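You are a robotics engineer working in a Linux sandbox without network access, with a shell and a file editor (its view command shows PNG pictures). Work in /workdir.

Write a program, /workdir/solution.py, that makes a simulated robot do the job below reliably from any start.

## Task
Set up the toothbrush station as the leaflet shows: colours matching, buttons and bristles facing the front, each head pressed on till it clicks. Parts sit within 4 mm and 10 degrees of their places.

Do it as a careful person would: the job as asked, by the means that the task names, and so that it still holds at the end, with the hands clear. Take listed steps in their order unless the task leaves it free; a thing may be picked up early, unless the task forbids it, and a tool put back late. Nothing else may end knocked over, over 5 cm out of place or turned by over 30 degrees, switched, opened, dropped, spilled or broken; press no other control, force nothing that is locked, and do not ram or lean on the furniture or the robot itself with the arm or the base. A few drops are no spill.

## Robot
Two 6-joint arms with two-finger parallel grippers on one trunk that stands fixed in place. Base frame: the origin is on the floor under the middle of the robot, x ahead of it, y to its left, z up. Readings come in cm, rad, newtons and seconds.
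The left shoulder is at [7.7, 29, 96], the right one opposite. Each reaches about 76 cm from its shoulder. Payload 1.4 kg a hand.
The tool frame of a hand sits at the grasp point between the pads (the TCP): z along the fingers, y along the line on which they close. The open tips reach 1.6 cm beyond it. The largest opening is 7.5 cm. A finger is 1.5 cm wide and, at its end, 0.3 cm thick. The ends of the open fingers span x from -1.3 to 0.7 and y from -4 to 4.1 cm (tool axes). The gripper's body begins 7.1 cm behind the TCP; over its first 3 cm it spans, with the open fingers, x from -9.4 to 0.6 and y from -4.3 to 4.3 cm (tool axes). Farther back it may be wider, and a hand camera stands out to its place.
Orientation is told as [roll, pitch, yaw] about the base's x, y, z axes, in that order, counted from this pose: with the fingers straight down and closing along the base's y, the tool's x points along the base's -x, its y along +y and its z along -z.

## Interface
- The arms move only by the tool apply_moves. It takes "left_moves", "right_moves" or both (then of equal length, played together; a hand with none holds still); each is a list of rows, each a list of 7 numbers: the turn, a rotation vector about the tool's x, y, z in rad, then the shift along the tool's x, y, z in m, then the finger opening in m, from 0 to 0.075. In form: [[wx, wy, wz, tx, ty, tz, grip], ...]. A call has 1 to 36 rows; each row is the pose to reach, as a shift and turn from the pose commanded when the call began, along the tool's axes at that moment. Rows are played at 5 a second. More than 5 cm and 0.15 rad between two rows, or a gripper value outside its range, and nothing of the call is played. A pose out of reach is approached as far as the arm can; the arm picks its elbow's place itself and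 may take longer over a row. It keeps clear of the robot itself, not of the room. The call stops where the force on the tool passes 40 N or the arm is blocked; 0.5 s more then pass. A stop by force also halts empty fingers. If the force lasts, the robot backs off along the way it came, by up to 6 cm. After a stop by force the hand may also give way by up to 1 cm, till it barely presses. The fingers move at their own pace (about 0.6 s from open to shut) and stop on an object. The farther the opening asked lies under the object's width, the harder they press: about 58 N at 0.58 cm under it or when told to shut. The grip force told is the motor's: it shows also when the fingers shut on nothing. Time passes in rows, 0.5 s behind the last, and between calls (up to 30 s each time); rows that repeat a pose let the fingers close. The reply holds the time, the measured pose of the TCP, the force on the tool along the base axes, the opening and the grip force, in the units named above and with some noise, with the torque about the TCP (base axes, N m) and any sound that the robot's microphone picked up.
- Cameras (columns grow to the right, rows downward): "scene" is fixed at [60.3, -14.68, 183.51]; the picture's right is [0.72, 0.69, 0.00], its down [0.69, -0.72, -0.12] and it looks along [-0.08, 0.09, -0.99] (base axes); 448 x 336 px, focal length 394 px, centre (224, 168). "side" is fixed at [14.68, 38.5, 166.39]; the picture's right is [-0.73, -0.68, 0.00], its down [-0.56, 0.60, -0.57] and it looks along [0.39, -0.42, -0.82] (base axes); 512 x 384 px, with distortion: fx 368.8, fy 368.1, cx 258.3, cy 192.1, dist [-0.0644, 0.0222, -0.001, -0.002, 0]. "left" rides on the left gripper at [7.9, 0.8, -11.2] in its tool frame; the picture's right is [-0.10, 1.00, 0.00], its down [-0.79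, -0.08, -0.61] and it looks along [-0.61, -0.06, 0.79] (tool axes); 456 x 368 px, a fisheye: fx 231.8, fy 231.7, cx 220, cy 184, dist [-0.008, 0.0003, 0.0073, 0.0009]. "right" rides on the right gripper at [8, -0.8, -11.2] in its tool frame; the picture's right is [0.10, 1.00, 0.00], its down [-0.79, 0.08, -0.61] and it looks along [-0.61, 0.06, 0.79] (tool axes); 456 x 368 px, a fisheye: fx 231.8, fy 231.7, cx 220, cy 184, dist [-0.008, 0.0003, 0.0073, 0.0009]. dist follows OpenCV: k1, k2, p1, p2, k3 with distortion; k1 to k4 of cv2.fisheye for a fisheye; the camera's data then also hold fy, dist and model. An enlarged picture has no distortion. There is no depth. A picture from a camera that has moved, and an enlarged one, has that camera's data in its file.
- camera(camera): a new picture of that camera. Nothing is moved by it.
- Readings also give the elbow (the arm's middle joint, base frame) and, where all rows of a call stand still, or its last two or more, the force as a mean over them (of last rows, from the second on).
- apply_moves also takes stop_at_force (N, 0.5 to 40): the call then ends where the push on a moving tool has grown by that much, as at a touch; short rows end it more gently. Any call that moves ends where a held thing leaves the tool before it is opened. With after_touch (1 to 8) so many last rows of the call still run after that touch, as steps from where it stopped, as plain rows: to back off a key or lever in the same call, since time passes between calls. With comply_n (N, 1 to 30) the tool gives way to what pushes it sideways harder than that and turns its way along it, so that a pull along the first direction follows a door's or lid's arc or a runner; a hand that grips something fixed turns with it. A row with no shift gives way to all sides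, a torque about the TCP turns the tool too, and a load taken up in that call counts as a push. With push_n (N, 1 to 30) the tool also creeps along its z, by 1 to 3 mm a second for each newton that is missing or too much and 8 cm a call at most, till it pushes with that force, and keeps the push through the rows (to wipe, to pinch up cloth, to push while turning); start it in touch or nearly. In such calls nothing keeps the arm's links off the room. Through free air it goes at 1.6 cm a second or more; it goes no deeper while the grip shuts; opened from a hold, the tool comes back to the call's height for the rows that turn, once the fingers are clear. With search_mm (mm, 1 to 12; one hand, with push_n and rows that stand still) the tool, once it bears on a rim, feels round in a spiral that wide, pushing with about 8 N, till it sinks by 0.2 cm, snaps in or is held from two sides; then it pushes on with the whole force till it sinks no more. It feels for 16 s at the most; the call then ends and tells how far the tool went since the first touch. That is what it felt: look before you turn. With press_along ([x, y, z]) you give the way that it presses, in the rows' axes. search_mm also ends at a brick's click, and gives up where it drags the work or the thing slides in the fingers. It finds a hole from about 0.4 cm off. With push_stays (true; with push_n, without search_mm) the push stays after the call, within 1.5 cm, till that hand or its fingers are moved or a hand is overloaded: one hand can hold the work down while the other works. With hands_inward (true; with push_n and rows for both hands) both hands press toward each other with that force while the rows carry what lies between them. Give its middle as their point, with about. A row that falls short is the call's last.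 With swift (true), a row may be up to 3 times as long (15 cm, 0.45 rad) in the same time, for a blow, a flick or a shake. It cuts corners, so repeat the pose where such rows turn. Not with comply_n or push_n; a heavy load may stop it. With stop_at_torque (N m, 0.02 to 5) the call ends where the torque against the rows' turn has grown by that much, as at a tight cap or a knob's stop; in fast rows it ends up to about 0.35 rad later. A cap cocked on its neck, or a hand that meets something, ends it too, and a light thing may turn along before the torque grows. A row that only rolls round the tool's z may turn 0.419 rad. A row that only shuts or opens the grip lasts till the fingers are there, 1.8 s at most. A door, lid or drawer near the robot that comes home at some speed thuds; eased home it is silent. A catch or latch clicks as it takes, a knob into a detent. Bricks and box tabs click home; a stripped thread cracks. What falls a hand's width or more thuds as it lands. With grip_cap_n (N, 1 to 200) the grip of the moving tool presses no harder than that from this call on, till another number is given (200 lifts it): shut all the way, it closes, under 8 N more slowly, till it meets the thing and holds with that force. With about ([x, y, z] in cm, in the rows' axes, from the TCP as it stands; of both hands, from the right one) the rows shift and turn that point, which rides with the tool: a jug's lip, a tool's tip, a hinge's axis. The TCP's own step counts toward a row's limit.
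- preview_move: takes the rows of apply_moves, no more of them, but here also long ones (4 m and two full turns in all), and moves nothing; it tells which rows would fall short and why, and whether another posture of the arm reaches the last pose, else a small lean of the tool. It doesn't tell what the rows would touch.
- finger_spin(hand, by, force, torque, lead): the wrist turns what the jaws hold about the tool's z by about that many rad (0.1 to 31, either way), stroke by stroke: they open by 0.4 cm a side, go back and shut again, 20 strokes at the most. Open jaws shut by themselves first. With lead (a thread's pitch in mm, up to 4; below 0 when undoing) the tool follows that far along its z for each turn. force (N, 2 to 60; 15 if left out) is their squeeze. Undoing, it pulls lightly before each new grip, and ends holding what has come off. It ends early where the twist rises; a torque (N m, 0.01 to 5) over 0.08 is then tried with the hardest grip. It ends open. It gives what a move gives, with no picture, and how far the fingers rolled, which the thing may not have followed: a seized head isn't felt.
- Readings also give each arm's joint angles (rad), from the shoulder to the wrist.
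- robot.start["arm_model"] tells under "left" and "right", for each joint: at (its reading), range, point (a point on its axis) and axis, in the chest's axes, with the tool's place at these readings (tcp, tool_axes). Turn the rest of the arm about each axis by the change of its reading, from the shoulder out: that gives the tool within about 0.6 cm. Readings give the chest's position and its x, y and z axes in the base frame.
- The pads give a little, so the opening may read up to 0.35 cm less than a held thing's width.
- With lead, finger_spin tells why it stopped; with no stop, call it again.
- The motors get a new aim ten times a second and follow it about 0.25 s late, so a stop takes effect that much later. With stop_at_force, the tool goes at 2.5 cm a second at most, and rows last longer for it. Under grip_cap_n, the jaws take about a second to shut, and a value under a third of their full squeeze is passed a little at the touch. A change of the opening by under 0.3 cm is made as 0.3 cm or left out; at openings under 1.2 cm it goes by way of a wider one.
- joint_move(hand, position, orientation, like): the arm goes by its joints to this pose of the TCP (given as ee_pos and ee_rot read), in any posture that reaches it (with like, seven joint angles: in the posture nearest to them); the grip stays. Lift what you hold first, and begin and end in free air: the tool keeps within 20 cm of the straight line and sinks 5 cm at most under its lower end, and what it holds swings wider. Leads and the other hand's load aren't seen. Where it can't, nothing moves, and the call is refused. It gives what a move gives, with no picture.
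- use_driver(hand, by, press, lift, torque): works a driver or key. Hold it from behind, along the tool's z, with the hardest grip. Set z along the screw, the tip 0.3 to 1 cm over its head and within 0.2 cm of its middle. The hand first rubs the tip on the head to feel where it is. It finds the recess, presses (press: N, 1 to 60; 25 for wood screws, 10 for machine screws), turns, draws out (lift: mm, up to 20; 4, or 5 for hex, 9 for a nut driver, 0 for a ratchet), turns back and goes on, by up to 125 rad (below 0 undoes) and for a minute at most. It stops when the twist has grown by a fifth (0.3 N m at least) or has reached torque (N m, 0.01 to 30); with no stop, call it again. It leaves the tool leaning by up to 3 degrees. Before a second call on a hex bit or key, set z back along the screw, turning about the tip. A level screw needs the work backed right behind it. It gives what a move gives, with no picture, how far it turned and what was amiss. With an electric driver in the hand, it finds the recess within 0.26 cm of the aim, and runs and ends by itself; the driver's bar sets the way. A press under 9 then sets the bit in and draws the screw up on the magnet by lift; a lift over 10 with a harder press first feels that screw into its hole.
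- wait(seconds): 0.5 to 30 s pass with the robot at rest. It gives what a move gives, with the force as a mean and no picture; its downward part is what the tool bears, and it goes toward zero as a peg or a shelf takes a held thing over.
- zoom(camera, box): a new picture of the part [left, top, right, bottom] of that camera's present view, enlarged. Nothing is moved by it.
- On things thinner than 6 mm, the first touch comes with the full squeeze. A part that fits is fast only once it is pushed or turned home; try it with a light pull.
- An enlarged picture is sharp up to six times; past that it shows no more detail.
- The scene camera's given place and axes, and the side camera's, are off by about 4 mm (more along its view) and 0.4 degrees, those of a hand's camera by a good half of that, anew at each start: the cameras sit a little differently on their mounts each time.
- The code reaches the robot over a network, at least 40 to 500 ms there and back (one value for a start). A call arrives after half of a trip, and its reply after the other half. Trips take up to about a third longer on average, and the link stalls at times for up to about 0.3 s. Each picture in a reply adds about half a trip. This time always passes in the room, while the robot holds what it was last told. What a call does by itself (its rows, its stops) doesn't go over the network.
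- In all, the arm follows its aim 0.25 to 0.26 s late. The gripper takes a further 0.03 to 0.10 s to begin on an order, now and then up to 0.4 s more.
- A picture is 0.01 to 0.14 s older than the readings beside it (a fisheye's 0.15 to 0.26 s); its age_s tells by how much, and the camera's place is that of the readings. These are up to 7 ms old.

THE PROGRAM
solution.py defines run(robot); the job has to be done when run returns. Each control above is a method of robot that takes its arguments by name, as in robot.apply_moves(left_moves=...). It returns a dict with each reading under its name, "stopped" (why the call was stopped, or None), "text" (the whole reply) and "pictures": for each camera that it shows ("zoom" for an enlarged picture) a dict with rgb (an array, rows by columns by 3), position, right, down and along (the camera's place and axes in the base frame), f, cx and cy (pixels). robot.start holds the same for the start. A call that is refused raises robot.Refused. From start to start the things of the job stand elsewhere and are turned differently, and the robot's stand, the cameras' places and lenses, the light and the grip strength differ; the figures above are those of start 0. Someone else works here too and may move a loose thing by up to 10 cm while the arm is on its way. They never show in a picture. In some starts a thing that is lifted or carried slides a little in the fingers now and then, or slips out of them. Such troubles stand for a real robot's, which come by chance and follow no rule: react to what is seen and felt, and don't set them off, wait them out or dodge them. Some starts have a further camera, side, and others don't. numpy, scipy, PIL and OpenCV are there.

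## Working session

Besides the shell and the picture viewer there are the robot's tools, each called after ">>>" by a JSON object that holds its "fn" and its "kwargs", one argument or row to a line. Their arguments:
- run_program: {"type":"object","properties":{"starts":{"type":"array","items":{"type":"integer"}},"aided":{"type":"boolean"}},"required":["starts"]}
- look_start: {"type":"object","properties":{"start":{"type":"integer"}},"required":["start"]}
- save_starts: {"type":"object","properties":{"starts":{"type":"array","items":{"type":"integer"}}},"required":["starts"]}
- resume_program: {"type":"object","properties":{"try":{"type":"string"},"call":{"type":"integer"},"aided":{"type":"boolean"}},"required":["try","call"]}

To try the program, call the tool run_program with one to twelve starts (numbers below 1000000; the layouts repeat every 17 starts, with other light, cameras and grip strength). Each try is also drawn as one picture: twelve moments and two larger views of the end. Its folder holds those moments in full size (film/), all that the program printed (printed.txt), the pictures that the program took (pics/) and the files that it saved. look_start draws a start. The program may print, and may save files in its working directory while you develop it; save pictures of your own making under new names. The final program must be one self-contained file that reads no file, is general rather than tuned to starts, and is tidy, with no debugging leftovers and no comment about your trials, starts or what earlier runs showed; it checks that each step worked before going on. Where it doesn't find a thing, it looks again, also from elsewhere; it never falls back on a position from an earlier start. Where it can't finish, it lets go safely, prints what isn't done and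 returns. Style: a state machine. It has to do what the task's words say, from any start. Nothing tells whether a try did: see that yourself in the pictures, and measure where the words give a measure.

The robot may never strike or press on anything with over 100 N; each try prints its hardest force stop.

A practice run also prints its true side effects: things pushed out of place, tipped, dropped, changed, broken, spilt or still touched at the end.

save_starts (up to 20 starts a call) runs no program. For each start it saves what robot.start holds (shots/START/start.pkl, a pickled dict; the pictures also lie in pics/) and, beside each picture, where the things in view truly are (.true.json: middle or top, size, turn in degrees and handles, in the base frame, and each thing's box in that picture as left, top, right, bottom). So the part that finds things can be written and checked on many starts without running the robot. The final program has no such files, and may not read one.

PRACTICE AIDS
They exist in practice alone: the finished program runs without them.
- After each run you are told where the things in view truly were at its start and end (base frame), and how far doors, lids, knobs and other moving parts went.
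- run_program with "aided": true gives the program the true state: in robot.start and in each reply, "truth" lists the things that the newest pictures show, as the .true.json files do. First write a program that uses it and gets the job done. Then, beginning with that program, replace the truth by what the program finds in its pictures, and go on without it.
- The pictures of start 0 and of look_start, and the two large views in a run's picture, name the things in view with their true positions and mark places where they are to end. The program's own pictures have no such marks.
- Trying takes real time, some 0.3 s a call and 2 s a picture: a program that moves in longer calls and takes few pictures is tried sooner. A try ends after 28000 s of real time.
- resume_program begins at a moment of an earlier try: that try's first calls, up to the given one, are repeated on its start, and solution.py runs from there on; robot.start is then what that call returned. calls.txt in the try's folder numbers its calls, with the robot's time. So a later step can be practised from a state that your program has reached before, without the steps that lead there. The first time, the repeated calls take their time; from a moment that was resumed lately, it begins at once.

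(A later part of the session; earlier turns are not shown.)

```bash
cd /workdir && cat src/p1_math.py src/p2_shapes.py
```

```text
import cv2
import numpy as np
from scipy.spatial.transform import Rotation

EX, EY, EZ = np.eye(3)
FINGERS_DOWN = np.diag([-1.0, 1.0, -1.0])


# ------------------------------------------------------------------ geometry

def norm(v):
    return np.linalg.norm(v, axis=-1)


def unit(v):
    v = np.asarray(v, float)
    return v / np.maximum(norm(v), 1e-12)[..., None]


def ramp(x, low, high):
    return np.clip((x - low) / (high - low), 0, 1)


def skew(v):
    return np.array([[0, -v[2], v[1]], [v[2], 0, -v[0]], [-v[1], v[0], 0]])


def turn(w):
    """The rotation matrix of a rotation vector."""
    angle = float(norm(w))
    if angle < 1e-12:
        return np.eye(3)
    k = skew(np.asarray(w) / angle)
    return np.eye(3) + np.sin(angle) * k + (1 - np.cos(angle)) * k @ k


def turn_of(R):
    """The rotation vector of a rotation matrix."""
    v = np.array([R[2, 1] - R[1, 2], R[0, 2] - R[2, 0], R[1, 0] - R[0, 1]]) / 2
    sin, cos = norm(v), (np.trace(R) - 1) / 2
    if cos < -0.99:
        return Rotation.from_matrix(R).as_rotvec()
    return v if sin < 1e-9 else v * np.arctan2(sin, cos) / sin


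def yawed(degrees):
    return turn(np.radians(degrees) * EZ)


def angle_between(a, b):
    return np.degrees(np.arccos(np.clip(unit(a) @ unit(b), -1, 1)))


def swing(a, b):
    """The least rotation that takes direction a to direction b."""
    axis = np.cross(a, b)
    if norm(axis) < 1e-9:
        axis = np.cross(a, EX if abs(unit(a)[0]) < 0.9 else EY)
    return turn(unit(axis) * np.radians(angle_between(a, b)))


def heading(v):
    return np.degrees(np.arctan2(v[1], v[0]))


def wrapped(degrees):
    return (degrees + 180) % 360 - 180


def aim(pitch, yaw=0.0):
    """A tool orientation: fingers down, tipped forward by pitch, then turned by yaw."""
    return yawed(yaw) @ turn(-np.radians(pitch) * EY) @ FINGERS_DOWN


class Pose:
    """A rigid placement: position p (cm) and axes R."""

    def __init__(self, p=(0, 0, 0), R=None):
        self.p = np.array(p, float)
        self.R = np.eye(3) if R is None else R

    def __matmul__(self, other):
        return Pose(self.p + self.R @ other.p, self.R @ other.R)

    def inverse(self):
        return Pose(-self.R.T @ self.p, self.R.T)

    def out(self, points):
        return np.asarray(points, float) @ self.R.T + self.p

    def into(self, points):
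        return (np.asarray(points, float) - self.p) @ self.R

    def shifted(self, d):
        return Pose(self.p + d, self.R)

    def nudged(self, twist):
        return Pose(self.p + twist[:3], turn(twist[3:]) @ self.R)

    def to(self, other):
        """The shift and the turn, in outer axes, that lead to another pose."""
        return np.r_[other.p - self.p, turn_of(other.R @ self.R.T)]


def lever(origin, point, axes=np.eye(3)):
    """Maps a twist about origin, given along axes, to the twist about point."""
    return np.block([[axes, -skew(point - origin) @ axes], [np.zeros((3, 3)), axes]])


# -------------------------------------------------------------------- shapes

class Edges:
    """Points on edges: place, tangent, outward direction and the colour inside."""

    def __init__(self, place, tangent, outward, colour):
        self.place = np.reshape(place, (-1, 3))
        self.tangent = np.broadcast_to(tangent, self.place.shape)
        self.outward = np.broadcast_to(outward, self.place.shape)
        self.colour = np.broadcast_to(np.asarray(colour, "U8"), len(self.place))

    def __getitem__(self, keep):
        return Edges(self.place[keep], self.tangent[keep], self.outward[keep], self.colour[keep])

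    def __len__(self):
        return len(self.place)

    def placed(self, pose):
        return Edges(pose.out(self.place), self.tangent @ pose.R.T, self.outward @ pose.R.T,
                     self.colour)

    @staticmethod
    def join(parts):
        parts = list(parts) or [Edges(np.zeros((0, 3)), EX, EY, "")]
        return Edges(*(np.concatenate([getattr(e, key) for e in parts])
                       for key in ("place", "tangent", "outward", "colour")))


def spaced(length, step, least=1):
    n = max(least, int(round(length / step)))
    return (np.arange(n) + 0.5) / n


def straight_edge(a, b, outward, colour, step):
    a, b = np.array(a, float), np.array(b, float)
    return Edges(a + spaced(norm(b - a), step)[:, None] * (b - a), unit(b - a), outward, colour)


def round_about(radius, step):
    a = 2 * np.pi * spaced(2 * np.pi * radius, step, 10)
    return np.c_[np.cos(a), np.sin(a), 0 * a], np.c_[-np.sin(a), np.cos(a), 0 * a]


class Lathe:
    """A body of revolution about its z axis. Rows are (z, radius, colour up to the next row)."""

    def __init__(self, rows, pose=None, solid=True):
        self.z, self.r = np.array([row[:2] for row in rows], float).T
        self.colours = [row[2] for row in rows[:-1]]
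        self.pose, self.solid = pose or Pose(), solid
        self.normals = unit(np.c_[np.diff(self.z), -np.diff(self.r)])

    def radius_at(self, z):
        return np.interp(z, self.z + 1e-6 * np.arange(len(self.z)), self.r, left=0, right=0)

    def edges(self, eye, step):
        eye = self.pose.into(eye)
        return Edges.join(self.flanks(eye, step) + self.rims(eye, step)).placed(self.pose)

    def flanks(self, eye, step):
        found = []
        for i, colour in enumerate(self.colours):
            across, up = self.normals[i]
            if colour is None or self.z[i + 1] - self.z[i] < 0.25:
                continue
            cos = (self.r[i] - up / across * (eye[2] - self.z[i])) / max(norm(eye[:2]), 1e-6)
            for side in (-1, 1) if abs(cos) < 0.98 else ():
                a = np.arctan2(eye[1], eye[0]) + side * np.arccos(cos)
                e = np.array([np.cos(a), np.sin(a), 0])
                ends = [self.r[k] * e + self.z[k] * EZ for k in (i, i + 1)]
                found.append(straight_edge(*ends, across * e + up * EZ, colour, step))
        return found

    def rims(self, eye, step):
        found = []
        for i in range(1, len(self.z) - 1):
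            e, tangent = round_about(self.r[i], step)
            place = self.r[i] * e + self.z[i] * EZ
            (a0, u0), (a1, u1) = self.normals[i - 1], self.normals[i]
            below, above = a0 * e + u0 * EZ, a1 * e + u1 * EZ
            sees = [((eye - place) * n).sum(1) > 0 for n in (below, above)]
            if a0 * u1 - u0 * a1 > 0:
                for k, colour in enumerate(self.colours[i - 1:i + 1]):
                    if colour:
                        found.append(Edges(place, tangent, below + above, colour)
                                     [sees[k] & ~sees[1 - k]])
        return found

    def hides(self, points, eye, margin):
        """Which points have this body between them and the eye."""
        start = self.pose.into(points)
        way = unit(self.pose.into(eye) - start)
        flat = np.maximum((way[:, :2] ** 2).sum(1), 1e-9)
        nearest = -(start[:, :2] * way[:, :2]).sum(1) / flat
        miss = norm(start[:, :2] + nearest[:, None] * way[:, :2])
        half = np.sqrt(np.maximum((self.r.max() + margin) ** 2 - miss ** 2, 0) / flat)
        rise = np.where(abs(way[:, 2]) < 1e-6, 1e-6, way[:, 2])
        ends = np.sort((self.z[[0, -1]] - start[:, 2:]) / rise[:, None], axis=1)
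        first = np.maximum(np.maximum(nearest - half, ends[:, 0]), 0.05)
        last = np.minimum(np.minimum(nearest + half, ends[:, 1]), norm(eye - points))
        t = first[:, None] + (last - first)[:, None] * np.linspace(0.02, 0.98, 9)
        at = start[:, None] + t[..., None] * way[:, None]
        return (last > first) & (norm(at[..., :2]) < self.radius_at(at[..., 2]) + margin).any(1)

    def distance(self, points):
        at = self.pose.into(points)
        z = np.clip(at[..., 2], self.z[0], self.z[-1])
        inner = np.clip(z, self.z[0] + 0.15, self.z[-1] - 0.15)
        radial = norm(at[..., :2]) - self.radius_at(inner)
        beyond = np.maximum(self.z[0] - at[..., 2], at[..., 2] - self.z[-1])
        return (np.hypot(np.maximum(radial, 0), np.maximum(beyond, 0))
                + np.minimum(np.maximum(radial, beyond), 0))


class Block:
    """A box between two corners. It shows its top's edges, or else its outline."""

    def __init__(self, low, high, colour=None, outline=False):
        self.low, self.high = np.array(low, float), np.array(high, float)
        self.colour, self.outline, self.solid = colour, outline, True

    def edges(self, eye, step):
        found = []
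        for axis in (0, 1) if self.colour else ():
            for side, corner in ((-1, self.low), (1, self.high)):
                a, b = self.low.copy(), self.high.copy()
                a[axis] = b[axis] = corner[axis]
                faces_eye = side * (eye[axis] - corner[axis]) > 0
                a[2] = b[2] = self.low[2] if self.outline and faces_eye else self.high[2]
                found.append(straight_edge(a, b, side * np.eye(3)[axis], self.colour,
                                           step * (3 if self.outline else 1.5)))
        return Edges.join(found)

    def hides(self, points, eye, margin):
        way = eye - points
        way = np.where(abs(way) < 1e-9, 1e-9, way)
        margin = min(margin, -0.05)
        a, b = (self.low - margin - points) / way, (self.high + margin - points) / way
        first, last = np.minimum(a, b).max(1), np.maximum(a, b).min(1)
        return np.minimum(last, 1) > np.maximum(first, 0)

    def distance(self, points):
        d = np.maximum(self.low - points, points - self.high)
        return norm(np.maximum(d, 0)) + np.minimum(d.max(-1), 0)


class Print:
    """Edges that are painted on a surface, and are seen from the side it faces."""

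    solid = False

    def __init__(self, make, facing):
        self.make, self.facing = make, facing

    def edges(self, eye, step):
        found = self.make(step)
        return found[unit(eye - found.place) @ self.facing > 0.35]


def disc_edge(pose, radius, colour, step, inward=False):
    e, tangent = round_about(radius, step)
    return Edges(radius * e, tangent, -e if inward else e, colour).placed(pose)


# The kit's dimensions. A part's origin is the middle of its foot, its z axis points up when
# it stands in its place, and its button or its bristles face its -x. The station's origin is
# the middle of its top, and its front faces its -x.
COLOURS = ("teal", "pink", "yellow")
SOCKETS = [np.array([0.6, y, 0.0]) for y in (10.4, 5.2, 0.0)]
WELLS = {"timer": np.array([0.6, -4.6, 0.0]), "beaker": np.array([0.6, -10.05, 0.0])}
WELL_RADIUS = {"timer": 1.25, "beaker": 2.75}
WELL_DEPTH = 2.4
STATION_HEIGHT, BOARD_HEIGHT = 3.0, 1.2
SHOULDER, COLLAR_TOP, SHAFT_TIP = 13.5, 14.3, 16.3
LENGTH = {"handle": SHAFT_TIP, "ring": 0.8, "head": 7.3, "timer": 8.6, "beaker": 8.8}
FRONT = swing(EZ, -EX)


def handle_shape(c):
    def panel(step):
        corners = [(-1.3, y, z) for y, z in ((-.65, 4.27), (.65, 4.27), (.65, 10.05), (-.65, 10.05))]
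        sides = [straight_edge(a, b, inward, c, step) for a, b, inward in
                 zip(corners, corners[1:] + corners[:1], (EZ, -EY, -EZ, EY))]
        button = disc_edge(Pose([-1.3, 0, 8.83], FRONT), 0.45, "white", step / 2, inward=True)
        return Edges.join(sides + [button])
    return [Lathe([(0, 0, c), (0, 1.2, c), (0.1, 1.3, c), (10.1, 1.3, c), (13.4, 1.06, c),
                   (SHOULDER, 0.96, c), (SHOULDER, 0.6, "pale"), (14.2, 0.6, "pale"),
                   (COLLAR_TOP, 0.5, "pale"), (COLLAR_TOP, 0.16, "any"), (SHAFT_TIP, 0.16, "any"),
                   (SHAFT_TIP, 0, None)]), Print(panel, -EX)]


def ring_shape(c):
    return [Lathe([(0, 0, c), (0, 1.0, c), (0.05, 1.05, c), (0.72, 1.05, c), (0.8, 0.97, c),
                   (0.8, 0, None)])]


def head_shape():
    def tuft(step):
        return disc_edge(Pose([-1.1, 0, 6.6], FRONT), 0.36, "tuft", step / 2)
    return [Lathe([(0, 0, "pale"), (0, 0.72, "pale"), (2.2, 0.72, "pale"), (5.4, 0.35, "pale"),
                   (5.9, 0.35, None), (5.9, 0, None)]),
            Lathe([(-0.35, 0, "pale"), (-0.35, 0.7, "pale"), (0.2, 0.7, None), (0.2, 0.62, "pale"),
                   (1.1, 0.62, None), (1.1, 0, None)], Pose([0, 0, 6.6], FRONT)),
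            Print(tuft, -EX)]


def timer_shape():
    c = "purple"
    return [Lathe([(0, 0, c), (0, 1.0, c), (0.1, 1.1, c), (1.2, 1.1, c), (1.2, 1.0, None),
                   (7.4, 1.0, c), (7.4, 1.1, c), (8.5, 1.1, c), (8.6, 1.0, c), (8.6, 0, None)])]


def beaker_shape():
    c = "blue"
    return [Lathe([(0, 0, c), (0, 2.5, c), (0.1, 2.6, c), (8.72, 2.8, c), (8.8, 2.72, c),
                   (8.8, 0, None)])]


def station_shape(colours):
    liners = [Lathe([(0, 0, c), (0, 1.8, c), (0.1, 1.8, c), (0.1, 0, None)], Pose(at), solid=False)
              for at, c in zip(SOCKETS, colours)]
    return [Block([-4.4, -14, -STATION_HEIGHT], [4.4, 14, 0], "white")] + liners


def board_shape():
    return [Block([-10, -39, -BOARD_HEIGHT], [10, 39, 0], "board", outline=True)]
```

```bash
cd /workdir && cat src/p3_picture.py src/p4_arm.py
```

```text
# ------------------------------------------------------------------ pictures

# hue (degrees), its leeway, and the saturation from which the colour counts at all and fully
HUES = {"teal": (177, 18, 0.30, 0.45), "pink": (338, 18, 0.22, 0.36), "yellow": (49, 7, 0.60, 0.75),
        "purple": (268, 20, 0.28, 0.42), "blue": (210, 13, 0.20, 0.30),
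        "tuft": (205, 25, 0.15, 0.35), "wood": (34, 14, 0.22, 0.40)}


class Picture:
    """An undistorted picture, with a map of how well each pixel matches each colour."""

    def __init__(self, data, gains=1.0):
        self.f, self.centre = data["f"], np.array([data["cx"], data["cy"]]) - 0.5
        axes = np.array([data["right"], data["down"], data["along"]]).T
        self.eye = Pose(data["position"], Rotation.from_matrix(axes).as_matrix())
        self.rgb = cv2.GaussianBlur(np.float32(data["rgb"] / 255 * gains), (0, 0), 0.7)
        self.light = cv2.GaussianBlur(np.float32(data["rgb"] / 255 * gains) ** 2.2, (0, 0), 0.7)
        self.size = np.array(self.rgb.shape[1::-1])
        self.hue, self.saturation, self.value = cv2.split(cv2.cvtColor(self.rgb, cv2.COLOR_RGB2HSV))
        self.maps = {}

    def match(self, colour):
        if colour not in self.maps:
            if colour in HUES:
                hue, leeway, low, high = HUES[colour]
                found = (ramp(abs(wrapped(self.hue - hue)), 1.6 * leeway, leeway)
                         * ramp(self.saturation, low, high) * ramp(self.value, 0.08, 0.16))
            elif colour == "board":
                found = 1 - self.match("wood")
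            elif colour == "white":
                found = ramp(self.saturation, 0.3, 0.18) * ramp(self.value, 0.2, 1.0) * 1.6
            else:
                found = ramp(self.saturation, 0.34, 0.18) * ramp(self.value, 0.2, 0.7)
            self.maps[colour] = np.float32(found)
        return self.maps[colour]

    def project(self, points):
        at = self.eye.into(points)
        return self.f * at[..., :2] / np.maximum(at[..., 2:], 0.5) + self.centre

    def rays(self, pixels):
        flat = (np.asarray(pixels, float) - self.centre) / self.f
        return unit(np.concatenate([flat, np.ones_like(flat[..., :1])], -1) @ self.eye.R.T)

    def on_level(self, pixels, z):
        way = self.rays(pixels)
        return self.eye.p + way * (z - self.eye.p[2]) / np.minimum(way[..., 2:], -1e-3)

    def shows(self, points, border=4):
        at = self.project(points)
        return ((at > border) & (at < self.size - 1 - border)).all(-1) & (
            self.eye.into(points)[..., 2] > 1)

    @staticmethod
    def sample(image, pixels):
        at = np.float32(pixels)
        return cv2.remap(image, at[..., 0], at[..., 1], cv2.INTER_LINEAR,
                         borderMode=cv2.BORDER_REPLICATE)

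    def across(self, edges):
        """For each edge point: its pixel, the unit step outward across the edge in the picture,
        and how many pixels it moves that way for a cm along each axis."""
        at = self.project(edges.place)
        along = unit(self.project(edges.place + 0.01 * edges.tangent) - at)
        normal = np.c_[-along[:, 1], along[:, 0]]
        rate = np.stack([((self.project(edges.place + 0.01 * e) - at) * normal).sum(1) / 0.01
                         for e in np.eye(3)], 1)
        side = np.where((rate * edges.outward).sum(1) < 0, -1, 1)[:, None]
        return at, normal * side, rate * side

    def find_edges(self, edges, reach):
        """How far outward (px) each edge truly lies, how clear it is (0 to 1), and its rate."""
        at, normal, rate = self.across(edges)
        steps = np.arange(-reach - 3, reach + 3.01, 0.5)
        line = at[:, None] + steps[:, None] * normal[:, None]
        aside = normal[:, None, ::-1] * (1, -1)
        light = sum(self.sample(self.light, line + k * aside) for k in (-1.2, 0, 1.2)) / 3
        rgb = light ** (1 / 2.2)
        inside = np.zeros(line.shape[:2])
        for colour in set(edges.colour):
            inside[edges.colour == colour] = self.sample(self.match(colour),
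                                                         line[edges.colour == colour])
        contrast = norm(rgb[:, 7:-5] - rgb[:, 5:-7])
        fits = ramp(inside[:, 2:-10] - inside[:, 10:-2], 0, 0.4)
        pale = edges.colour == "pale"
        fits[pale] = np.maximum(fits[pale], 0.5 * ramp(inside[pale, 2:-10], 0.05, 0.3))
        fits[edges.colour == "any"] = 0.6
        steps = steps[6:-6]
        peak = np.zeros(contrast.shape, bool)
        peak[:, 1:-1] = (contrast[:, 1:-1] >= contrast[:, :-2]) & (contrast[:, 1:-1] > contrast[:, 2:])
        score = np.sqrt(contrast) * fits * peak * (1 - 0.4 * (steps / reach) ** 2)
        i, j = np.arange(len(at)), np.clip(score.argmax(1), 1, len(steps) - 2)
        near = light[i[:, None], j[:, None] + np.arange(2, 11)]
        share = (near * (rgb[i, j + 9] - rgb[i, j + 3])[:, None]).sum(2)
        slope = np.maximum(np.diff(share, axis=1), 1e-9) ** 2
        offset = steps[j] + slope @ np.arange(-1.75, 1.8, 0.5) / slope.sum(1)
        clear = ramp(contrast[i, j], 0.008, 0.025) * ramp(fits[i, j], 0.1, 0.4) * peak[i, j]
        self.last = (rgb[i, j + 1], rgb[i, j + 11])
        return offset, clear, rate


# ---------------------------------------------------------------------- arms

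JOINTS = [0, 1, 3, 4, 5, 6]
LINK_MASSES = np.array([0.0, 1.4, 1.0, 0.45, 0.35, 0.7])
FRICTION_LAG = np.radians([0.12, 0.35, 0.45, 0.7, 0.5, 0.55])
OPEN = 7.5

# What the readings may be off by: the arm's foot, the joints' zeros, their sag per N m, the
# camera's mount, play in the joints, and a rest that changes slowly with the posture.
FOOT, ZEROS, SAG, MOUNT, PLAY, REST = (slice(k, k + 6) for k in range(0, 36, 6))
ARM_SPREAD = np.r_[0.7, 0.4, 0.4, np.radians([0.5, 1.3, 0.4]),
                   np.radians([0.4, 0.8, 1.3, 2.0, 2.0, 2.5]),
                   np.radians([0.01, 0.08, 0.15, 0.25, 0.35, 0.8]),
                   0.22, 0.22, 0.3, np.radians([0.3, 0.3, 0.3]),
                   np.radians([0.04, 0.03, 0.03, 0.05, 0.09, 0.09]),
                   0.08, 0.08, 0.08, np.radians([0.12, 0.12, 0.12])]


def tool_pose(reply, side):
    spin = Rotation.from_euler("xyz", reply[side + "_ee_rot"]).as_matrix()
    return Pose(reply[side + "_ee_pos"], spin @ FINGERS_DOWN)


def cross(a, b):
    return a[..., [1, 2, 0]] * b[..., [2, 0, 1]] - a[..., [2, 0, 1]] * b[..., [1, 2, 0]]


class Arm:
    """One arm: its kinematics as read, their estimated errors, and its latest readings."""

    def __init__(self, start, side):
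        model, chest = start["arm_model"][side], np.array(start["chest position"])
        self.side, self.sign = side, 1 if side == "left" else -1
        self.q0 = np.array(model["at"])[JOINTS]
        self.limits = np.array(model["range"])[JOINTS]
        self.points = np.array(model["point"])[JOINTS] + chest
        self.axes = unit(np.array(model["axis"])[JOINTS])
        self.skews = np.array([skew(a) for a in self.axes])
        self.tool0 = Pose(model["tcp"] + chest,
                          Rotation.from_matrix(np.array(model["tool_axes"]).T).as_matrix())
        self.lens = start["pictures"][side]
        self.mount = tool_pose(start, side).inverse() @ Picture(self.lens).eye
        self.errors = np.zeros(len(ARM_SPREAD))
        self.errors[SAG] = np.radians([0, 0.04, 0.05, 0.3, 0.9, 0.3])
        self.q = self.q0
        self.trend = np.zeros(6)
        self.read(start)
        self.told = self.q
        self.grip = OPEN

    def read(self, reply):
        """Takes in a reply's readings and returns how far each joint has moved."""
        q = self.solve(tool_pose(reply, self.side), np.array(reply[self.side + "_joint angles"])[JOINTS])
        moved, self.q = q - self.q, q
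        self.opening = reply[self.side + "_opening"]
        self.squeeze = reply[self.side + "_grasp_force"]
        self.force = np.array(reply.get(self.side + "_mean force", reply[self.side + "_force"]))
        return moved

    def chain(self, q):
        """The tool's pose, and each joint's point and axis, for ideal joints at q."""
        a = (q - self.q0)[:, None, None]
        turns = np.eye(3) + np.sin(a) * self.skews + (1 - np.cos(a)) * self.skews @ self.skews
        R, p = np.eye(3), np.zeros(3)
        points, axes = np.empty((6, 3)), np.empty((6, 3))
        for i in range(6):
            points[i], axes[i] = R @ self.points[i] + p, R @ self.axes[i]
            R = R @ turns[i]
            p = points[i] - R @ self.points[i]
        return Pose(p, R) @ self.tool0, points, axes

    def solve(self, pose, q):
        """Ideal joint angles for a tool pose, near q; None if there are none."""
        for _ in range(25):
            tool, points, axes = self.chain(q)
            miss = tool.to(pose) * [1, 1, 1, 20, 20, 20]
            if norm(miss) < 2e-3:
                return q
            J = np.vstack([cross(axes, tool.p - points).T, 20 * axes.T])
            step = np.linalg.solve(J.T @ J + 0.3 * np.eye(6), J.T @ miss)
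            q = q + step * min(1, 0.5 / abs(step).max())
        return q if norm(miss) < 0.05 else None

    def weights(self, q):
        """Roughly the torque (N m) that the arm's own weight puts on each joint."""
        tool, points, axes = self.chain(q)
        middles = (points + np.vstack([points[1:], tool.p])) / 2
        middles[3:5] = points[4:6]
        moment = np.cumsum((LINK_MASSES[:, None] * middles)[::-1], 0)[::-1]
        moment -= np.cumsum(LINK_MASSES[::-1])[::-1, None] * points
        return 0.098 * (axes * cross(moment, -EZ)).sum(1)

    def bent(self, q):
        return self.errors[ZEROS] + self.errors[PLAY] + self.errors[SAG] * self.weights(q)

    def foot(self):
        origin = Pose(self.points[0])
        return origin.nudged(self.errors[FOOT]) @ origin.inverse()

    def hand(self, q=None):
        """Where the tool truly is when the joints read q."""
        q = self.q if q is None else q
        return (self.foot() @ self.chain(q + self.bent(q))[0]).nudged(self.errors[REST])

    def hand_rates(self):
        """How the true tool pose changes with each error."""
        tool, points, axes = self.chain(self.q + self.bent(self.q))
        J = np.vstack([cross(axes, tool.p - points).T, axes.T])
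        return np.hstack([lever(self.points[0], tool.p), J, J * self.weights(self.q),
                          np.zeros((6, 6)), J, np.eye(6)])

    def eye_in_hand(self):
        return self.mount.nudged(self.errors[MOUNT])

    def joints_for(self, hand, near=None):
        """The readings at which the tool truly has this pose; None if it is out of reach."""
        ideal = self.foot().inverse() @ hand.nudged(-self.errors[REST])
        q = self.solve(ideal, self.guess(ideal) if near is None else near + self.bent(near))
        return None if q is None else q - self.bent(q - self.errors[ZEROS])

    def guess(self, pose):
        """An elbow-up posture that points the arm at the pose."""
        q = np.array([0, 0.5, 1.5, 0.6, np.pi / 2, 0])
        wrist = pose.out([-4.4, 0, -17])
        q[0] = np.radians(heading(wrist - self.points[0])) * self.axes[0][2]
        q[3] = np.clip(np.pi - 2.0 - np.arccos(-pose.R[2, 2]), -1.2, 1.2)
        tool, _, axes = self.chain(q)
        q[5] = np.clip(turn_of(swing(pose.R[:, 2], tool.R[:, 2]) @ pose.R @ tool.R.T) @ axes[5], -2, 2)
        return q

    def leeway(self, q):
        """How far (rad) a posture is from the joints' ends and from a straight elbow."""
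        if q is None:
            return -1.0
        return min((q - self.limits[:, 0]).min(), (self.limits[:, 1] - q).min(), q[2] - 0.42)

    def window(self, points):
        """The box in the fisheye picture whose enlargement shows these points."""
        at = (self.hand() @ self.eye_in_hand()).into(points)
        flat = np.clip(at[:, :2] / np.maximum(at[:, 2:], 1.0), (-1.1, -0.92), (1.1, 0.8))
        low, high = flat.min(0), flat.max(0)
        half = max((high - low).max() / 2, 0.17)
        middle = (low + high) / 2
        low, high = np.minimum(low, middle - 0.8 * half), np.maximum(high, middle + 0.8 * half)

        def bend(x, y):
            r = max(np.hypot(x, y), 1e-6)
            return self.lens["f"] * np.arctan(r) / r * np.array([x, y])
        box = [bend(low[0], middle[1])[0], bend(middle[0], low[1])[1],
               bend(high[0], middle[1])[0], bend(middle[0], high[1])[1]]
        box = np.add(box, [self.lens["cx"], self.lens["cy"]] * 2)
        return [int(round(v)) for v in np.clip(box, 0, self.lens["rgb"].shape[1::-1] * 2)]
```

```bash
cd /workdir && cat src/p5_world.py lib.py a4.py mkexp.py mont.py
```

```text
# --------------------------------------------------------------------- world

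class Body:
    """A rigid thing, placed relative to a parent: the table, a hand or another thing."""

    def __init__(self, name, kind, shape, colour=None):
        self.name, self.kind, self.shape, self.colour = name, kind, shape, colour
        self.middle = LENGTH.get(kind, 0) / 2 * EZ
        self.parent, self.local = None, Pose()

    def nudge(self, twist):
        about = Pose(self.middle)
        self.local = (self.local @ about).nudged(twist) @ about.inverse()


def spread(shift, degrees, axes=np.eye(3)):
    """A pose's covariance from its standard deviations along the given axes."""
    root = lever(np.zeros(3), np.zeros(3), axes) * np.r_[np.ones(3) * shift,
                                                         np.ones(3) * np.radians(degrees)]
    return root @ root.T


def finger_planes(opening, side):
    """One finger as half-spaces n.x < d in the tool's axes."""
    normals = unit([[1, 0, 0], [0, 0, 1], [-0.84, 0, 0.54], [0, 0, -1], [0, -side, 0], [0, side, 0.03]])
    return normals, np.array([0.7, 1.6, 1.4, 7.1, -opening / 2, opening / 2 + 0.38])


def gripper_hides(points, eye, opening, margin=0.12):
    """Which points, given in the tool's axes like the eye, lie behind the gripper."""
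    way = points - eye
    hidden = way[:, 0] * (-6.0 - eye[2]) < (1.2 - eye[0]) * way[:, 2]
    for side in (-1, 1):
        normals, limits = finger_planes(opening, side)
        rate = way @ normals.T
        t = (limits + margin - normals @ eye) / np.where(abs(rate) < 1e-9, 1e-9, rate)
        hidden |= np.where(rate < 0, t, 0).max(1) < np.where(rate >= 0, t, 1.03).min(1)
    return hidden


class World:
    """One Kalman filter over both arms' errors and the poses of all things."""

    def __init__(self, arms):
        self.arms, self.bodies, self.slots = arms, {}, {}
        self.cov = np.zeros((0, 0))
        self.rng = np.random.default_rng(0)
        for side in arms:
            self.reset(side, np.diag(ARM_SPREAD ** 2))

    def reset(self, name, cov):
        if name not in self.slots:
            self.slots[name] = slice(len(self.cov), len(self.cov) + len(cov))
            self.cov = np.pad(self.cov, (0, len(cov)))
        slot = self.slots[name]
        self.cov[slot] = self.cov[:, slot] = 0
        self.cov[slot, slot] = cov

    def loosen(self, name, cov):
        self.cov[self.slots[name], self.slots[name]] += cov

    def put(self, body, parent, local, cov):
        body.parent, body.local = parent, local
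        self.bodies[body.name] = body
        self.reset(body.name, cov)

    def forget(self, name):
        self.bodies.pop(name, None)

    def arm_moved(self, arm, moved):
        keep = np.ones(len(ARM_SPREAD))
        keep[PLAY] = np.exp(-np.maximum(abs(moved) - 0.001, 0) / 0.004)
        keep[REST] = np.exp(-(norm(moved) / 1.0) ** 1.5)
        slot = self.slots[arm.side]
        arm.errors *= keep
        self.cov[slot] *= keep[:, None]
        self.cov[:, slot] *= keep
        self.cov[slot, slot] += np.diag((1 - keep ** 2) * ARM_SPREAD ** 2)

    def pose(self, name):
        if name is None:
            return Pose()
        if name in self.arms:
            return self.arms[name].hand()
        return self.pose(self.bodies[name].parent) @ self.bodies[name].local

    def middle(self, name):
        return self.pose(name).out(self.bodies[name].middle)

    def eye(self, arm):
        return arm.hand() @ arm.eye_in_hand()

    def rates(self, name, point):
        """How a thing's twist about a point changes with the state."""
        if name in self.arms:
            found = np.zeros((6, len(self.cov)))
            found[:, self.slots[name]] = lever(self.pose(name).p, point) @ self.arms[name].hand_rates()
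            return found
        if name is None:
            return np.zeros((6, len(self.cov)))
        parent = self.bodies[name].parent
        found = self.rates(parent, point)
        found[:, self.slots[name]] += lever(self.middle(name), point, self.pose(parent).R)
        return found

    def seen_rates(self, name, arm):
        """How a thing's twist about its middle, as a hand's camera sees it, changes with the state."""
        point = self.middle(name)
        found = self.rates(name, point) - self.rates(arm.side, point)
        found[:, self.slots[arm.side]][:, MOUNT] -= lever(self.eye(arm).p, point, arm.hand().R)
        return found

    def doubt(self, name, other, point):
        """The largest standard deviation (cm) of a point of one thing relative to another."""
        A = (self.rates(name, point) - self.rates(other, point))[:3]
        return float(np.sqrt(np.linalg.eigvalsh(A @ self.cov @ A.T)[-1]))

    def apply(self, step):
        for side, arm in self.arms.items():
            arm.errors += step[self.slots[side]]
        for name, body in self.bodies.items():
            body.nudge(step[self.slots[name]])

    def update(self, model, information, pull, floor=0.0):
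        """An iterated Kalman step. model() gives the offset from the measurement and its rates;
        the measurement's cost is offset.information.offset / 2 - pull.offset."""
        total = np.zeros(len(self.cov))
        for _ in range(4):
            offset, A = model()
            PA = self.cov @ A.T
            blend = np.linalg.inv(np.eye(len(A)) + information @ (A @ PA + floor))
            step = PA @ blend @ (pull - information @ (offset - A @ total)) - total
            self.apply(step)
            total += step
            if abs(A @ step).max() < 0.02:
                break
        self.cov -= PA @ blend @ information @ PA.T
        self.cov = (self.cov + self.cov.T) / 2

    def visible_edges(self, picture, arm, body, pose):
        """The edges of a thing at this pose that nothing known hides, and how many it has in all."""
        eye = picture.eye.p
        own_eye = pose.into(eye)
        step = np.clip(6 * norm(own_eye - body.middle) / picture.f, 0.12, 1.0)
        parts = []
        for part in body.shape:
            edges = part.edges(own_eye, step)
            for other in body.shape if part.solid else ():
                if other.solid and len(edges):
                    edges = edges[~other.hides(edges.place, own_eye, -0.04)]
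            parts.append(edges)
        edges = Edges.join(parts).placed(pose)
        whole = len(edges)
        edges = edges[picture.shows(edges.place)]
        hand = arm.hand()
        edges = edges[~gripper_hides(hand.into(edges.place), hand.into(eye), arm.opening)]
        for other in self.bodies.values():
            if other.name != body.name and other.kind != "leaflet":
                at = self.pose(other.name)
                for part in other.shape:
                    if part.solid and len(edges):
                        edges = edges[~part.hides(at.into(edges.place), at.into(eye), 0.1)]
        return edges, whole

    def search(self, picture, edges, middle, prior):
        """The twist, within the prior, that best lays the edges over their colours."""
        edges = edges[self.rng.permutation(len(edges))[:120]]
        at, normal, _ = picture.across(edges)
        J = np.stack([(picture.project(edges.place + 1e-3 * (e[:3] + cross(e[3:], edges.place - middle)))
                       - at) / 1e-3 for e in np.eye(6)], 2)
        root = np.linalg.cholesky(prior + 1e-12 * np.eye(6))
        J = np.float32(J @ root)
        mean, shape = np.zeros(6), 1.3 * np.eye(6)
        radius = norm(at - at.mean(0)).mean()
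        for _ in range(7):
            scatter = np.sqrt(((np.einsum("nd,ndk->nk", normal, J) @ shape) ** 2).sum(1).mean())
            if scatter < 1.2:
                break
            blur = np.clip(0.25 * scatter, 1.0, max(0.2 * radius, 2.0))
            tried = mean + self.rng.normal(size=(900, 6)) @ shape.T
            where = at + (np.float32(tried) @ J.reshape(-1, 6).T).reshape(len(tried), -1, 2)
            score = -0.002 * len(edges) * (tried ** 2).sum(1)
            for colour in set(edges.colour) - {"any"}:
                image, k = cv2.GaussianBlur(picture.match(colour), (0, 0), blur), edges.colour == colour
                gap = (blur + 1) * normal[k]
                score += (picture.sample(image, where[:, k] - gap)
                          - picture.sample(image, where[:, k] + gap)).sum(1)
            best = tried[np.argsort(-score)[:30]]
            mean = best[:10].mean(0)
            shape = np.linalg.cholesky(1.4 * np.cov(best.T) + 1e-6 * np.eye(6))
        return root @ mean

    def match(self, picture, arm, body, pose, prior):
        """Fits a thing's edges to a picture, beginning at a pose with a prior covariance."""
        about = Pose(body.middle)
        first = now = pose @ about
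        edges, whole = self.visible_edges(picture, arm, body, pose)
        if len(edges) < 12:
            return Match()
        now = now.nudged(self.search(picture, edges, now.p, prior))
        stiffness = np.zeros((7, 7))
        stiffness[:6, :6], stiffness[6, 6] = np.linalg.inv(prior + 1e-12 * np.eye(6)), 1 / 0.3 ** 2
        for reach in (6, 4, 3, 2):
            edges, whole = self.visible_edges(picture, arm, body, now @ about.inverse())
            if len(edges) < 12:
                return Match()
            offset, clear, rate = picture.find_edges(edges, reach)
            J = np.c_[rate, cross(edges.place - now.p, rate), np.ones(len(rate))]
            noise = np.hypot(0.5, 0.02 * norm(rate))
            drift, x = np.r_[first.to(now), 0], np.zeros(7)
            for gate in (3 * reach, 1.5 * reach, reach, 0.7 * reach):
                miss = offset - J @ x
                weight = clear * np.maximum(1 - (miss / (gate * np.maximum(noise, 1))) ** 2, 0) ** 2
                JW = J.T * weight / noise ** 2 * min(1, 60 / len(edges))
                x = np.linalg.solve(JW @ J + stiffness, JW @ offset - stiffness @ drift)
            now = now.nudged(x[:6])
        information, pull = JW @ J, JW @ (offset - J[:, :6] @ x[:6])
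        grow = information[:6, 6] / (information[6, 6] + stiffness[6, 6])
        good = (clear > 0.3) & (abs(offset - J @ x) < 2 * noise)
        drift = first.to(now)
        return Match(now, information[:6, :6] - np.outer(grow, information[6, :6]),
                     pull[:6] - grow * pull[6], good, edges, whole,
                     np.sqrt(drift @ stiffness[:6, :6] @ drift))

    def measure(self, picture, arm, name, least=0.5):
        """Refines a known thing from a picture. The match tells whether it was there."""
        body, picture.eye = self.bodies[name], self.eye(arm)
        A = self.seen_rates(name, arm)
        way = self.middle(name) - picture.eye.p
        floor = spread(0.008 + 0.0003 * norm(way), 0.06 if body.kind in ("station", "board") else 0.3)
        floor[:3, :3] += 0.002 ** 2 * np.outer(way, way)
        found = self.match(picture, arm, body, self.pose(name), A @ self.cov @ A.T + floor)
        found.ok = found.count >= 12 and found.quality >= least and found.surprise < 8
        if found.ok:
            seen = picture.eye.inverse() @ found.middle

            def model():
                return ((self.eye(arm) @ seen).to(self.pose(name) @ Pose(body.middle)),
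                        self.seen_rates(name, arm))
            self.update(model, found.information, found.pull, floor)
            picture.eye = self.eye(arm)
        return found


class Match:
    """How a thing's edges fitted a picture."""

    def __init__(self, middle=None, information=None, pull=None, good=(), edges=(), whole=1,
                 surprise=0.0):
        self.middle, self.information, self.pull = middle, information, pull
        self.good, self.edges, self.surprise = good, edges, surprise
        self.count = int(np.sum(good))
        self.quality = self.count / max(len(edges), 1)
        self.in_view = len(edges) / max(whole, 1)
        self.ok = False

import glob,pickle
for f in sorted(glob.glob('/workdir/src/p*.py')): exec(compile(open(f).read(),f,'exec'),globals())
np.set_printoptions(precision=2,suppress=True,linewidth=200)
from mont import mont
def overlay(pic,matches,k=1.5):
    im=cv2.resize(np.uint8(np.clip(pic.rgb[:,:,::-1]*255,0,255)),None,fx=k,fy=k,interpolation=cv2.INTER_CUBIC)
    for m in matches:
        if len(m.edges)==0: continue
        for u,g in zip(m.px if hasattr(m,'px') else pic.project(m.edges.place),m.good):
            cv2.circle(im,tuple(np.round(((u+.5)*k-.5)*16).astype(int)),14,((0,255,0) if m.ok else (255,255,0)) if g else (0,0,255),-1,cv2.LINE_AA,4)
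    return im
from lib import *
import time
from a3 import scene
for run,C in (('9',(48,-1)),('0',(53,-1)),('13',(43,9))):
    s,log=pickle.load(open(f'runs/005_start{run}/cal.pkl','rb'))
    arms={h:Arm(s,h) for h in('left','right')}; W=World(arms)
    W.put(Body('table','table',[]),None,Pose([0,0,74.3]),spread([0,0,1.5],0.03))
    for i,(n,S,T) in enumerate(scene(*C)):
        sp={'station':spread([1.5,1.5,.02],[.05,.05,2]),'board':spread([1.5,1.5,.01],[.02,.02,2]),'handle':spread([1,1,.05],[5,.5,3]),'ring':spread([1,1,.05],[1,1,1]),'head':spread([1,1,.03],[1,1,15])}[n]
        W.put(Body(n+str(i),n,S),'table',T.shifted([.5,-.5,-74]),sp)
    t0=time.time();ims=[]
    for i,l in enumerate(log[:8]+log[22:30]+log[8:22]+log[30:]):
        a=arms[l['h']]; W.arm_moved(a,a.read(l['r'])); p=Picture(l['pic'])
        a.q=a.solve(p.eye@a.mount.inverse(),a.q)
        before=a.hand(); M={}
        for n in W.bodies:
            if n=='table' or (i<2 and n[:5] not in('stati','board')): continue
            M[n]=W.measure(p,a,n)
        d=before.to(a.hand())
        if run=='9' and i<22 or i%8==0: print(i,l['h'],d[:3],np.degrees(d[3:]),' '.join('%s:%.1f/%.0f'%(n[:2],m.quality,m.surprise) for n,m in M.items() if len(m.edges)))
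        if i in(0,3,9,20): ims.append(overlay(p,M.values()))
    print(time.time()-t0,W.pose('station0').p,heading(W.pose('station0').R[:,0]))
    St=W.pose('station0')
    for n in list(W.bodies)[2:]: print('   ',n,St.into(W.pose(n).p)+[-1,0,3],'%.1f'%heading(St.R.T@W.pose(n).R[:,0]),end='')
    print()
    if run=='9': mont(ims,'tmp/a.png',2)
import sys
open('solution.py','w').write(''.join(open(f).read().replace('from kin import *','')+'\n' for f in sys.argv[1:]))
import sys,cv2,numpy as np,os
def mont(files,out,cols=3,scale=1.0,label=True):
    ims=[cv2.imread(f) if isinstance(f,str) else f for f in files]
    h=max(i.shape[0] for i in ims);w=max(i.shape[1] for i in ims)
    T=[]
    for f,i in zip(files,ims):
        t=np.zeros((h,w,3),np.uint8);t[:i.shape[0],:i.shape[1]]=i
        t=cv2.resize(t,None,fx=scale,fy=scale,interpolation=cv2.INTER_CUBIC if scale>1 else cv2.INTER_AREA)
        if label and isinstance(f,str): cv2.putText(t,os.path.basename(f)[:-4],(3,14),0,0.5,(0,0,255),1)
        T.append(t)
    while len(T)%cols:T.append(T[0]*0)
    cv2.imwrite(out,np.vstack([np.hstack(T[r:r+cols]) for r in range(0,len(T),cols)]))
if __name__=='__main__':
    mont(sys.argv[4:],sys.argv[1],int(sys.argv[2]),float(sys.argv[3]))
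```

View /workdir/start0/pics/000_scene.png

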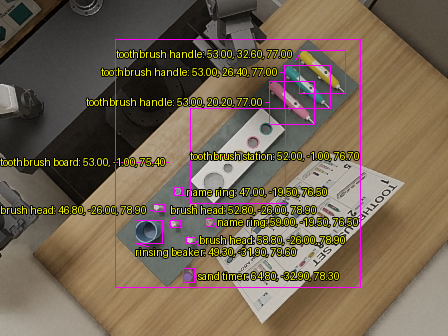

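View /workdir/start0/pics/000_side.png

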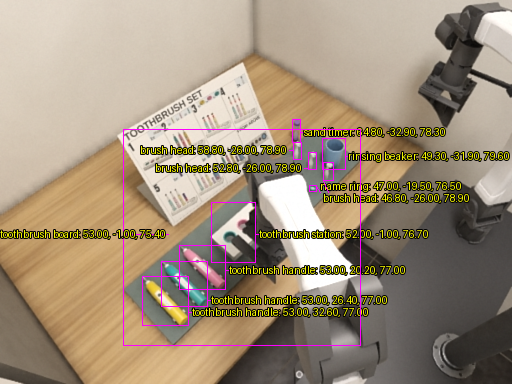

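```bash
cd /workdir && ls runs/*/ | head -60; ls runs/003_start9/pics runs/004_start9/pics runs/006_start2/pics | head -120; ls tmp; cat a3.py; cat shots/0/pics/000_scene.true.json | head -c 1500
```

```text
runs/002_start12/:
pics

runs/003_start9/:
calls.txt
film
film.png
pics
printed.txt
solution.py

runs/004_start9/:
calls.txt
film
film.png
pics
printed.txt
solution.py

runs/005_start0/:
cal.pkl
calls.txt
film
film.png
pics
printed.txt
solution.py

runs/005_start13/:
cal.pkl
calls.txt
film
film.png
pics
printed.txt
solution.py

runs/005_start9/:
cal.pkl
calls.txt
film
film.png
pics
printed.txt
solution.py

runs/006_start2/:
calls.txt
film
film.png
pics
printed.txt
solution.py
z.pkl

runs/006_start4/:
calls.txt
film
film.png
pics
runs/003_start9/pics:
000_left.json
000_left.png
000_right.json
000_right.png
000_scene.json
000_scene.png
000_side.json
000_side.png
001_zoom.json
001_zoom.png
002_zoom.json
002_zoom.png
003_zoom.json
003_zoom.png
004_zoom.json
004_zoom.png
005_zoom.json
005_zoom.png
006_zoom.json
006_zoom.png
007_zoom.json
007_zoom.png
008_zoom.json
008_zoom.png
009_zoom.json
009_zoom.png
010_zoom.json
010_zoom.png

runs/004_start9/pics:
000_left.json
000_left.png
000_right.json
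000_right.png
000_scene.json
000_scene.png
000_side.json
000_side.png
018_left.json
018_left.png
019_zoom.json
019_zoom.png
020_zoom.json
020_zoom.png
024_right.json
024_right.png
025_zoom.json
025_zoom.png
029_right.json
029_right.png

runs/006_start2/pics:
000_left.json
000_left.png
000_right.json
000_right.png
000_scene.json
000_scene.png
000_side.json
000_side.png
003_scene.json
003_scene.png
004_zoom.json
004_zoom.png
005_zoom.json
005_zoom.png
006_zoom.json
006_zoom.png
007_zoom.json
007_zoom.png
008_zoom.json
008_zoom.png
009_zoom.json
009_zoom.png
010_zoom.json
010_zoom.png
011_zoom.json
011_zoom.png
a.png
b.png
pnp0.pkl
pnp9.pkl
pnpb0.pkl
pnpb9.pkl
scene.png
side.png
from lib import *
import collections
def scene(xc,yc):
    B=[('station',station_shape(COLOURS),Pose([xc-1,yc,78.2])),('board',board_shape(),Pose([xc,yc,75.2]))]
    for c,dy in (('pink',21.2),('teal',27.4),('yellow',33.6)): B.append(('handle',handle_shape(c),Pose([xc-8.15,yc+dy,77.0],swing(EZ,EX))))
    for c,dx in (('teal',-6),('yellow',0),('pink',6)): B.append(('ring',ring_shape(c),Pose([xc+dx,yc-18.5,76.1])))
    for a,dx in ((4,-6),(-8,0),(10,6)): B.append(('head',head_shape(),Pose([xc+dx,yc-25,75.2],yawed(a))))
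    return B
def feats(B,p):
    out=[];tag=[]
    for bi,(n,S,T) in enumerate(B):
        step=max(0.15,7*norm(T.p-p.eye.p)/p.f)
        for si,s in enumerate(S):
            e0=s.edges(T.into(p.eye.p),step); e=e0.placed(T); k=p.shows(e.place); e=e[k]; e0=e0[k]
            if not len(e): continue
            hid=np.zeros(len(e),bool)
            for bj,(_,S2,T2) in enumerate(B):
                for s2 in S2:
                    if s2.solid and not(bi==bj and isinstance(s,Print)): hid|=s2.hides(T2.into(e.place),T2.into(p.eye.p),-0.04 if bi==bj else 0.1)
            out.append(e[~hid])
            for x,t,c in zip(e0.place[~hid],e0.tangent[~hid],e0.colour[~hid]):
                if isinstance(s,Block): tag.append((n,'x' if abs(t[1])>.5 else 'y',round(x[0] if abs(t[1])>.5 else x[1],1),round(x[2],1)))
                elif isinstance(s,Print): tag.append((n,'print',str(c=='white'),round(x[2],1) if abs(t[2])<.01 and c!='white' else 0))
                else:
                    x=s.pose.into(x); t=s.pose.R.T@t
                    tag.append((n,si,'rim',round(x[2],2),round(norm(x[:2]),2)) if abs(t[2])<1e-3 else (n,si,'flank',int(x[2])))
    return Edges.join(out),tag
if __name__=='__main__':
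  stats=collections.defaultdict(list);bias=[]
  for run,C in (('9',(48,-1)),('0',(53,-1))):
    s,log=pickle.load(open(f'runs/005_start{run}/cal.pkl','rb')); s,old=pickle.load(open(f'tmp/pnp{run}.pkl','rb')); out=[]; B=scene(*C)
    for l,o in zip(log,old):
        p=Picture(l['pic']); p.eye=Pose(o[6],o[5])
        for L in (5,4,2,2):
            e,tag=feats(B,p); d,cl,rate=p.find_edges(e,L); cl=cl*(p.last[1].max(1)>.17)
            J=-np.c_[rate,np.cross(e.place-p.eye.p,rate)]; x=np.zeros(6)
            for sc in (L*2,L,2,1.3):
                r=d-J@x; w=cl*np.clip(1-(r/sc)**2,0,1)**2; x=np.linalg.solve((J.T*w)@J+1e-3*np.eye(6),(J.T*w)@d)
            p.eye=p.eye.nudged(x)
        out.append(o[:5]+(p.eye.R,p.eye.p,(J.T*w)@J,w.sum(),0))
        for t,rr,g,c,a,b in zip(tag,r,norm(rate),cl,*p.last):
            stats[t].append((rr,g,c,(a.mean()-b.mean())/(a.mean()+b.mean())))
    pickle.dump((s,out),open(f'tmp/pnpb{run}.pkl','wb'))
  for t in sorted(stats,key=str):
    a=np.array(stats[t]); k=a[:,2]>.5
    if k.sum()>150: print(*t,len(a),'%.2f px %.2f sd %.2f  mm %.2f lum %.2f'%(k.mean(),np.median(a[k,0]),1.5*np.median(abs(a[k,0]-np.median(a[k,0]))),10*np.median(a[k,0]/a[k,1]),np.median(a[k,3])))
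{"time_s": 0.0, "things": [{"name": "toothbrush handle", "centre": [53.0, 26.4, 77.0], "size": [2.6, 2.6, 16.3], "yaw": -90.0, "tilt": 90, "foot_top_z": [75.6, 78.4], "box": [284, 65, 330, 108]}, {"name": "name ring", "centre": [47.0, -19.5, 76.5], "size": [2.1, 2.1, 0.8], "yaw": -90.0, "tilt": 0, "foot_top_z": [76.1, 76.9], "box": [174, 187, 182, 195]}, {"name": "toothbrush handle", "centre": [53.0, 20.2, 77.0], "size": [2.6, 2.6, 16.3], "yaw": -90.0, "tilt": 90, "foot_top_z": [75.6, 78.4], "box": [269, 81, 314, 124]}, {"name": "name ring", "centre": [59.0, -19.5, 76.5], "size": [2.1, 2.1, 0.8], "yaw": -90.0, "tilt": 0, "foot_top_z": [76.1, 76.9], "box": [205, 218, 213, 226]}, {"name": "toothbrush handle", "centre": [53.0, 32.6, 77.0], "size": [2.6, 2.6, 16.3], "yaw": -90.0, "tilt": 90, "foot_top_z": [75.6, 78.4], "box": [299, 50, 345, 93]}, {"name": "name ring", "centre": [53.0, -19.5, 76.5], "size": [2.1, 2.1, 0.8], "yaw": -90.0, "tilt": 0, "foot_top_z": [76.1, 76.9]}, {"name": "sand timer", "centre": [64.8, -32.9, 78.3], "size": [2.2, 2.2, 8.6], "yaw": -176.0, "tilt": 0, "foot_top_z": [74.0, 82.6], "box": [183, 268, 194, 282]}, {"name": "rinsing beaker", "centre": [49.3, -31.9, 79.6], "size": [5.6, 5.6, 8.8], "yaw": -19.0, "tilt": 0, "foot_top_z": [75.2, 84.0], "box": [135, 220, 162, 243]}, {"name": "brush head", "centre": [58.8, -26.0, 78.9], "size": [1.4, 1.8, 7.3], "yaw": -80.0, "tilt": 0, "foot_top_z": [75.2, 82.5], "box": [186, 237, 195, 243]}, {"name": "brush head",
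```

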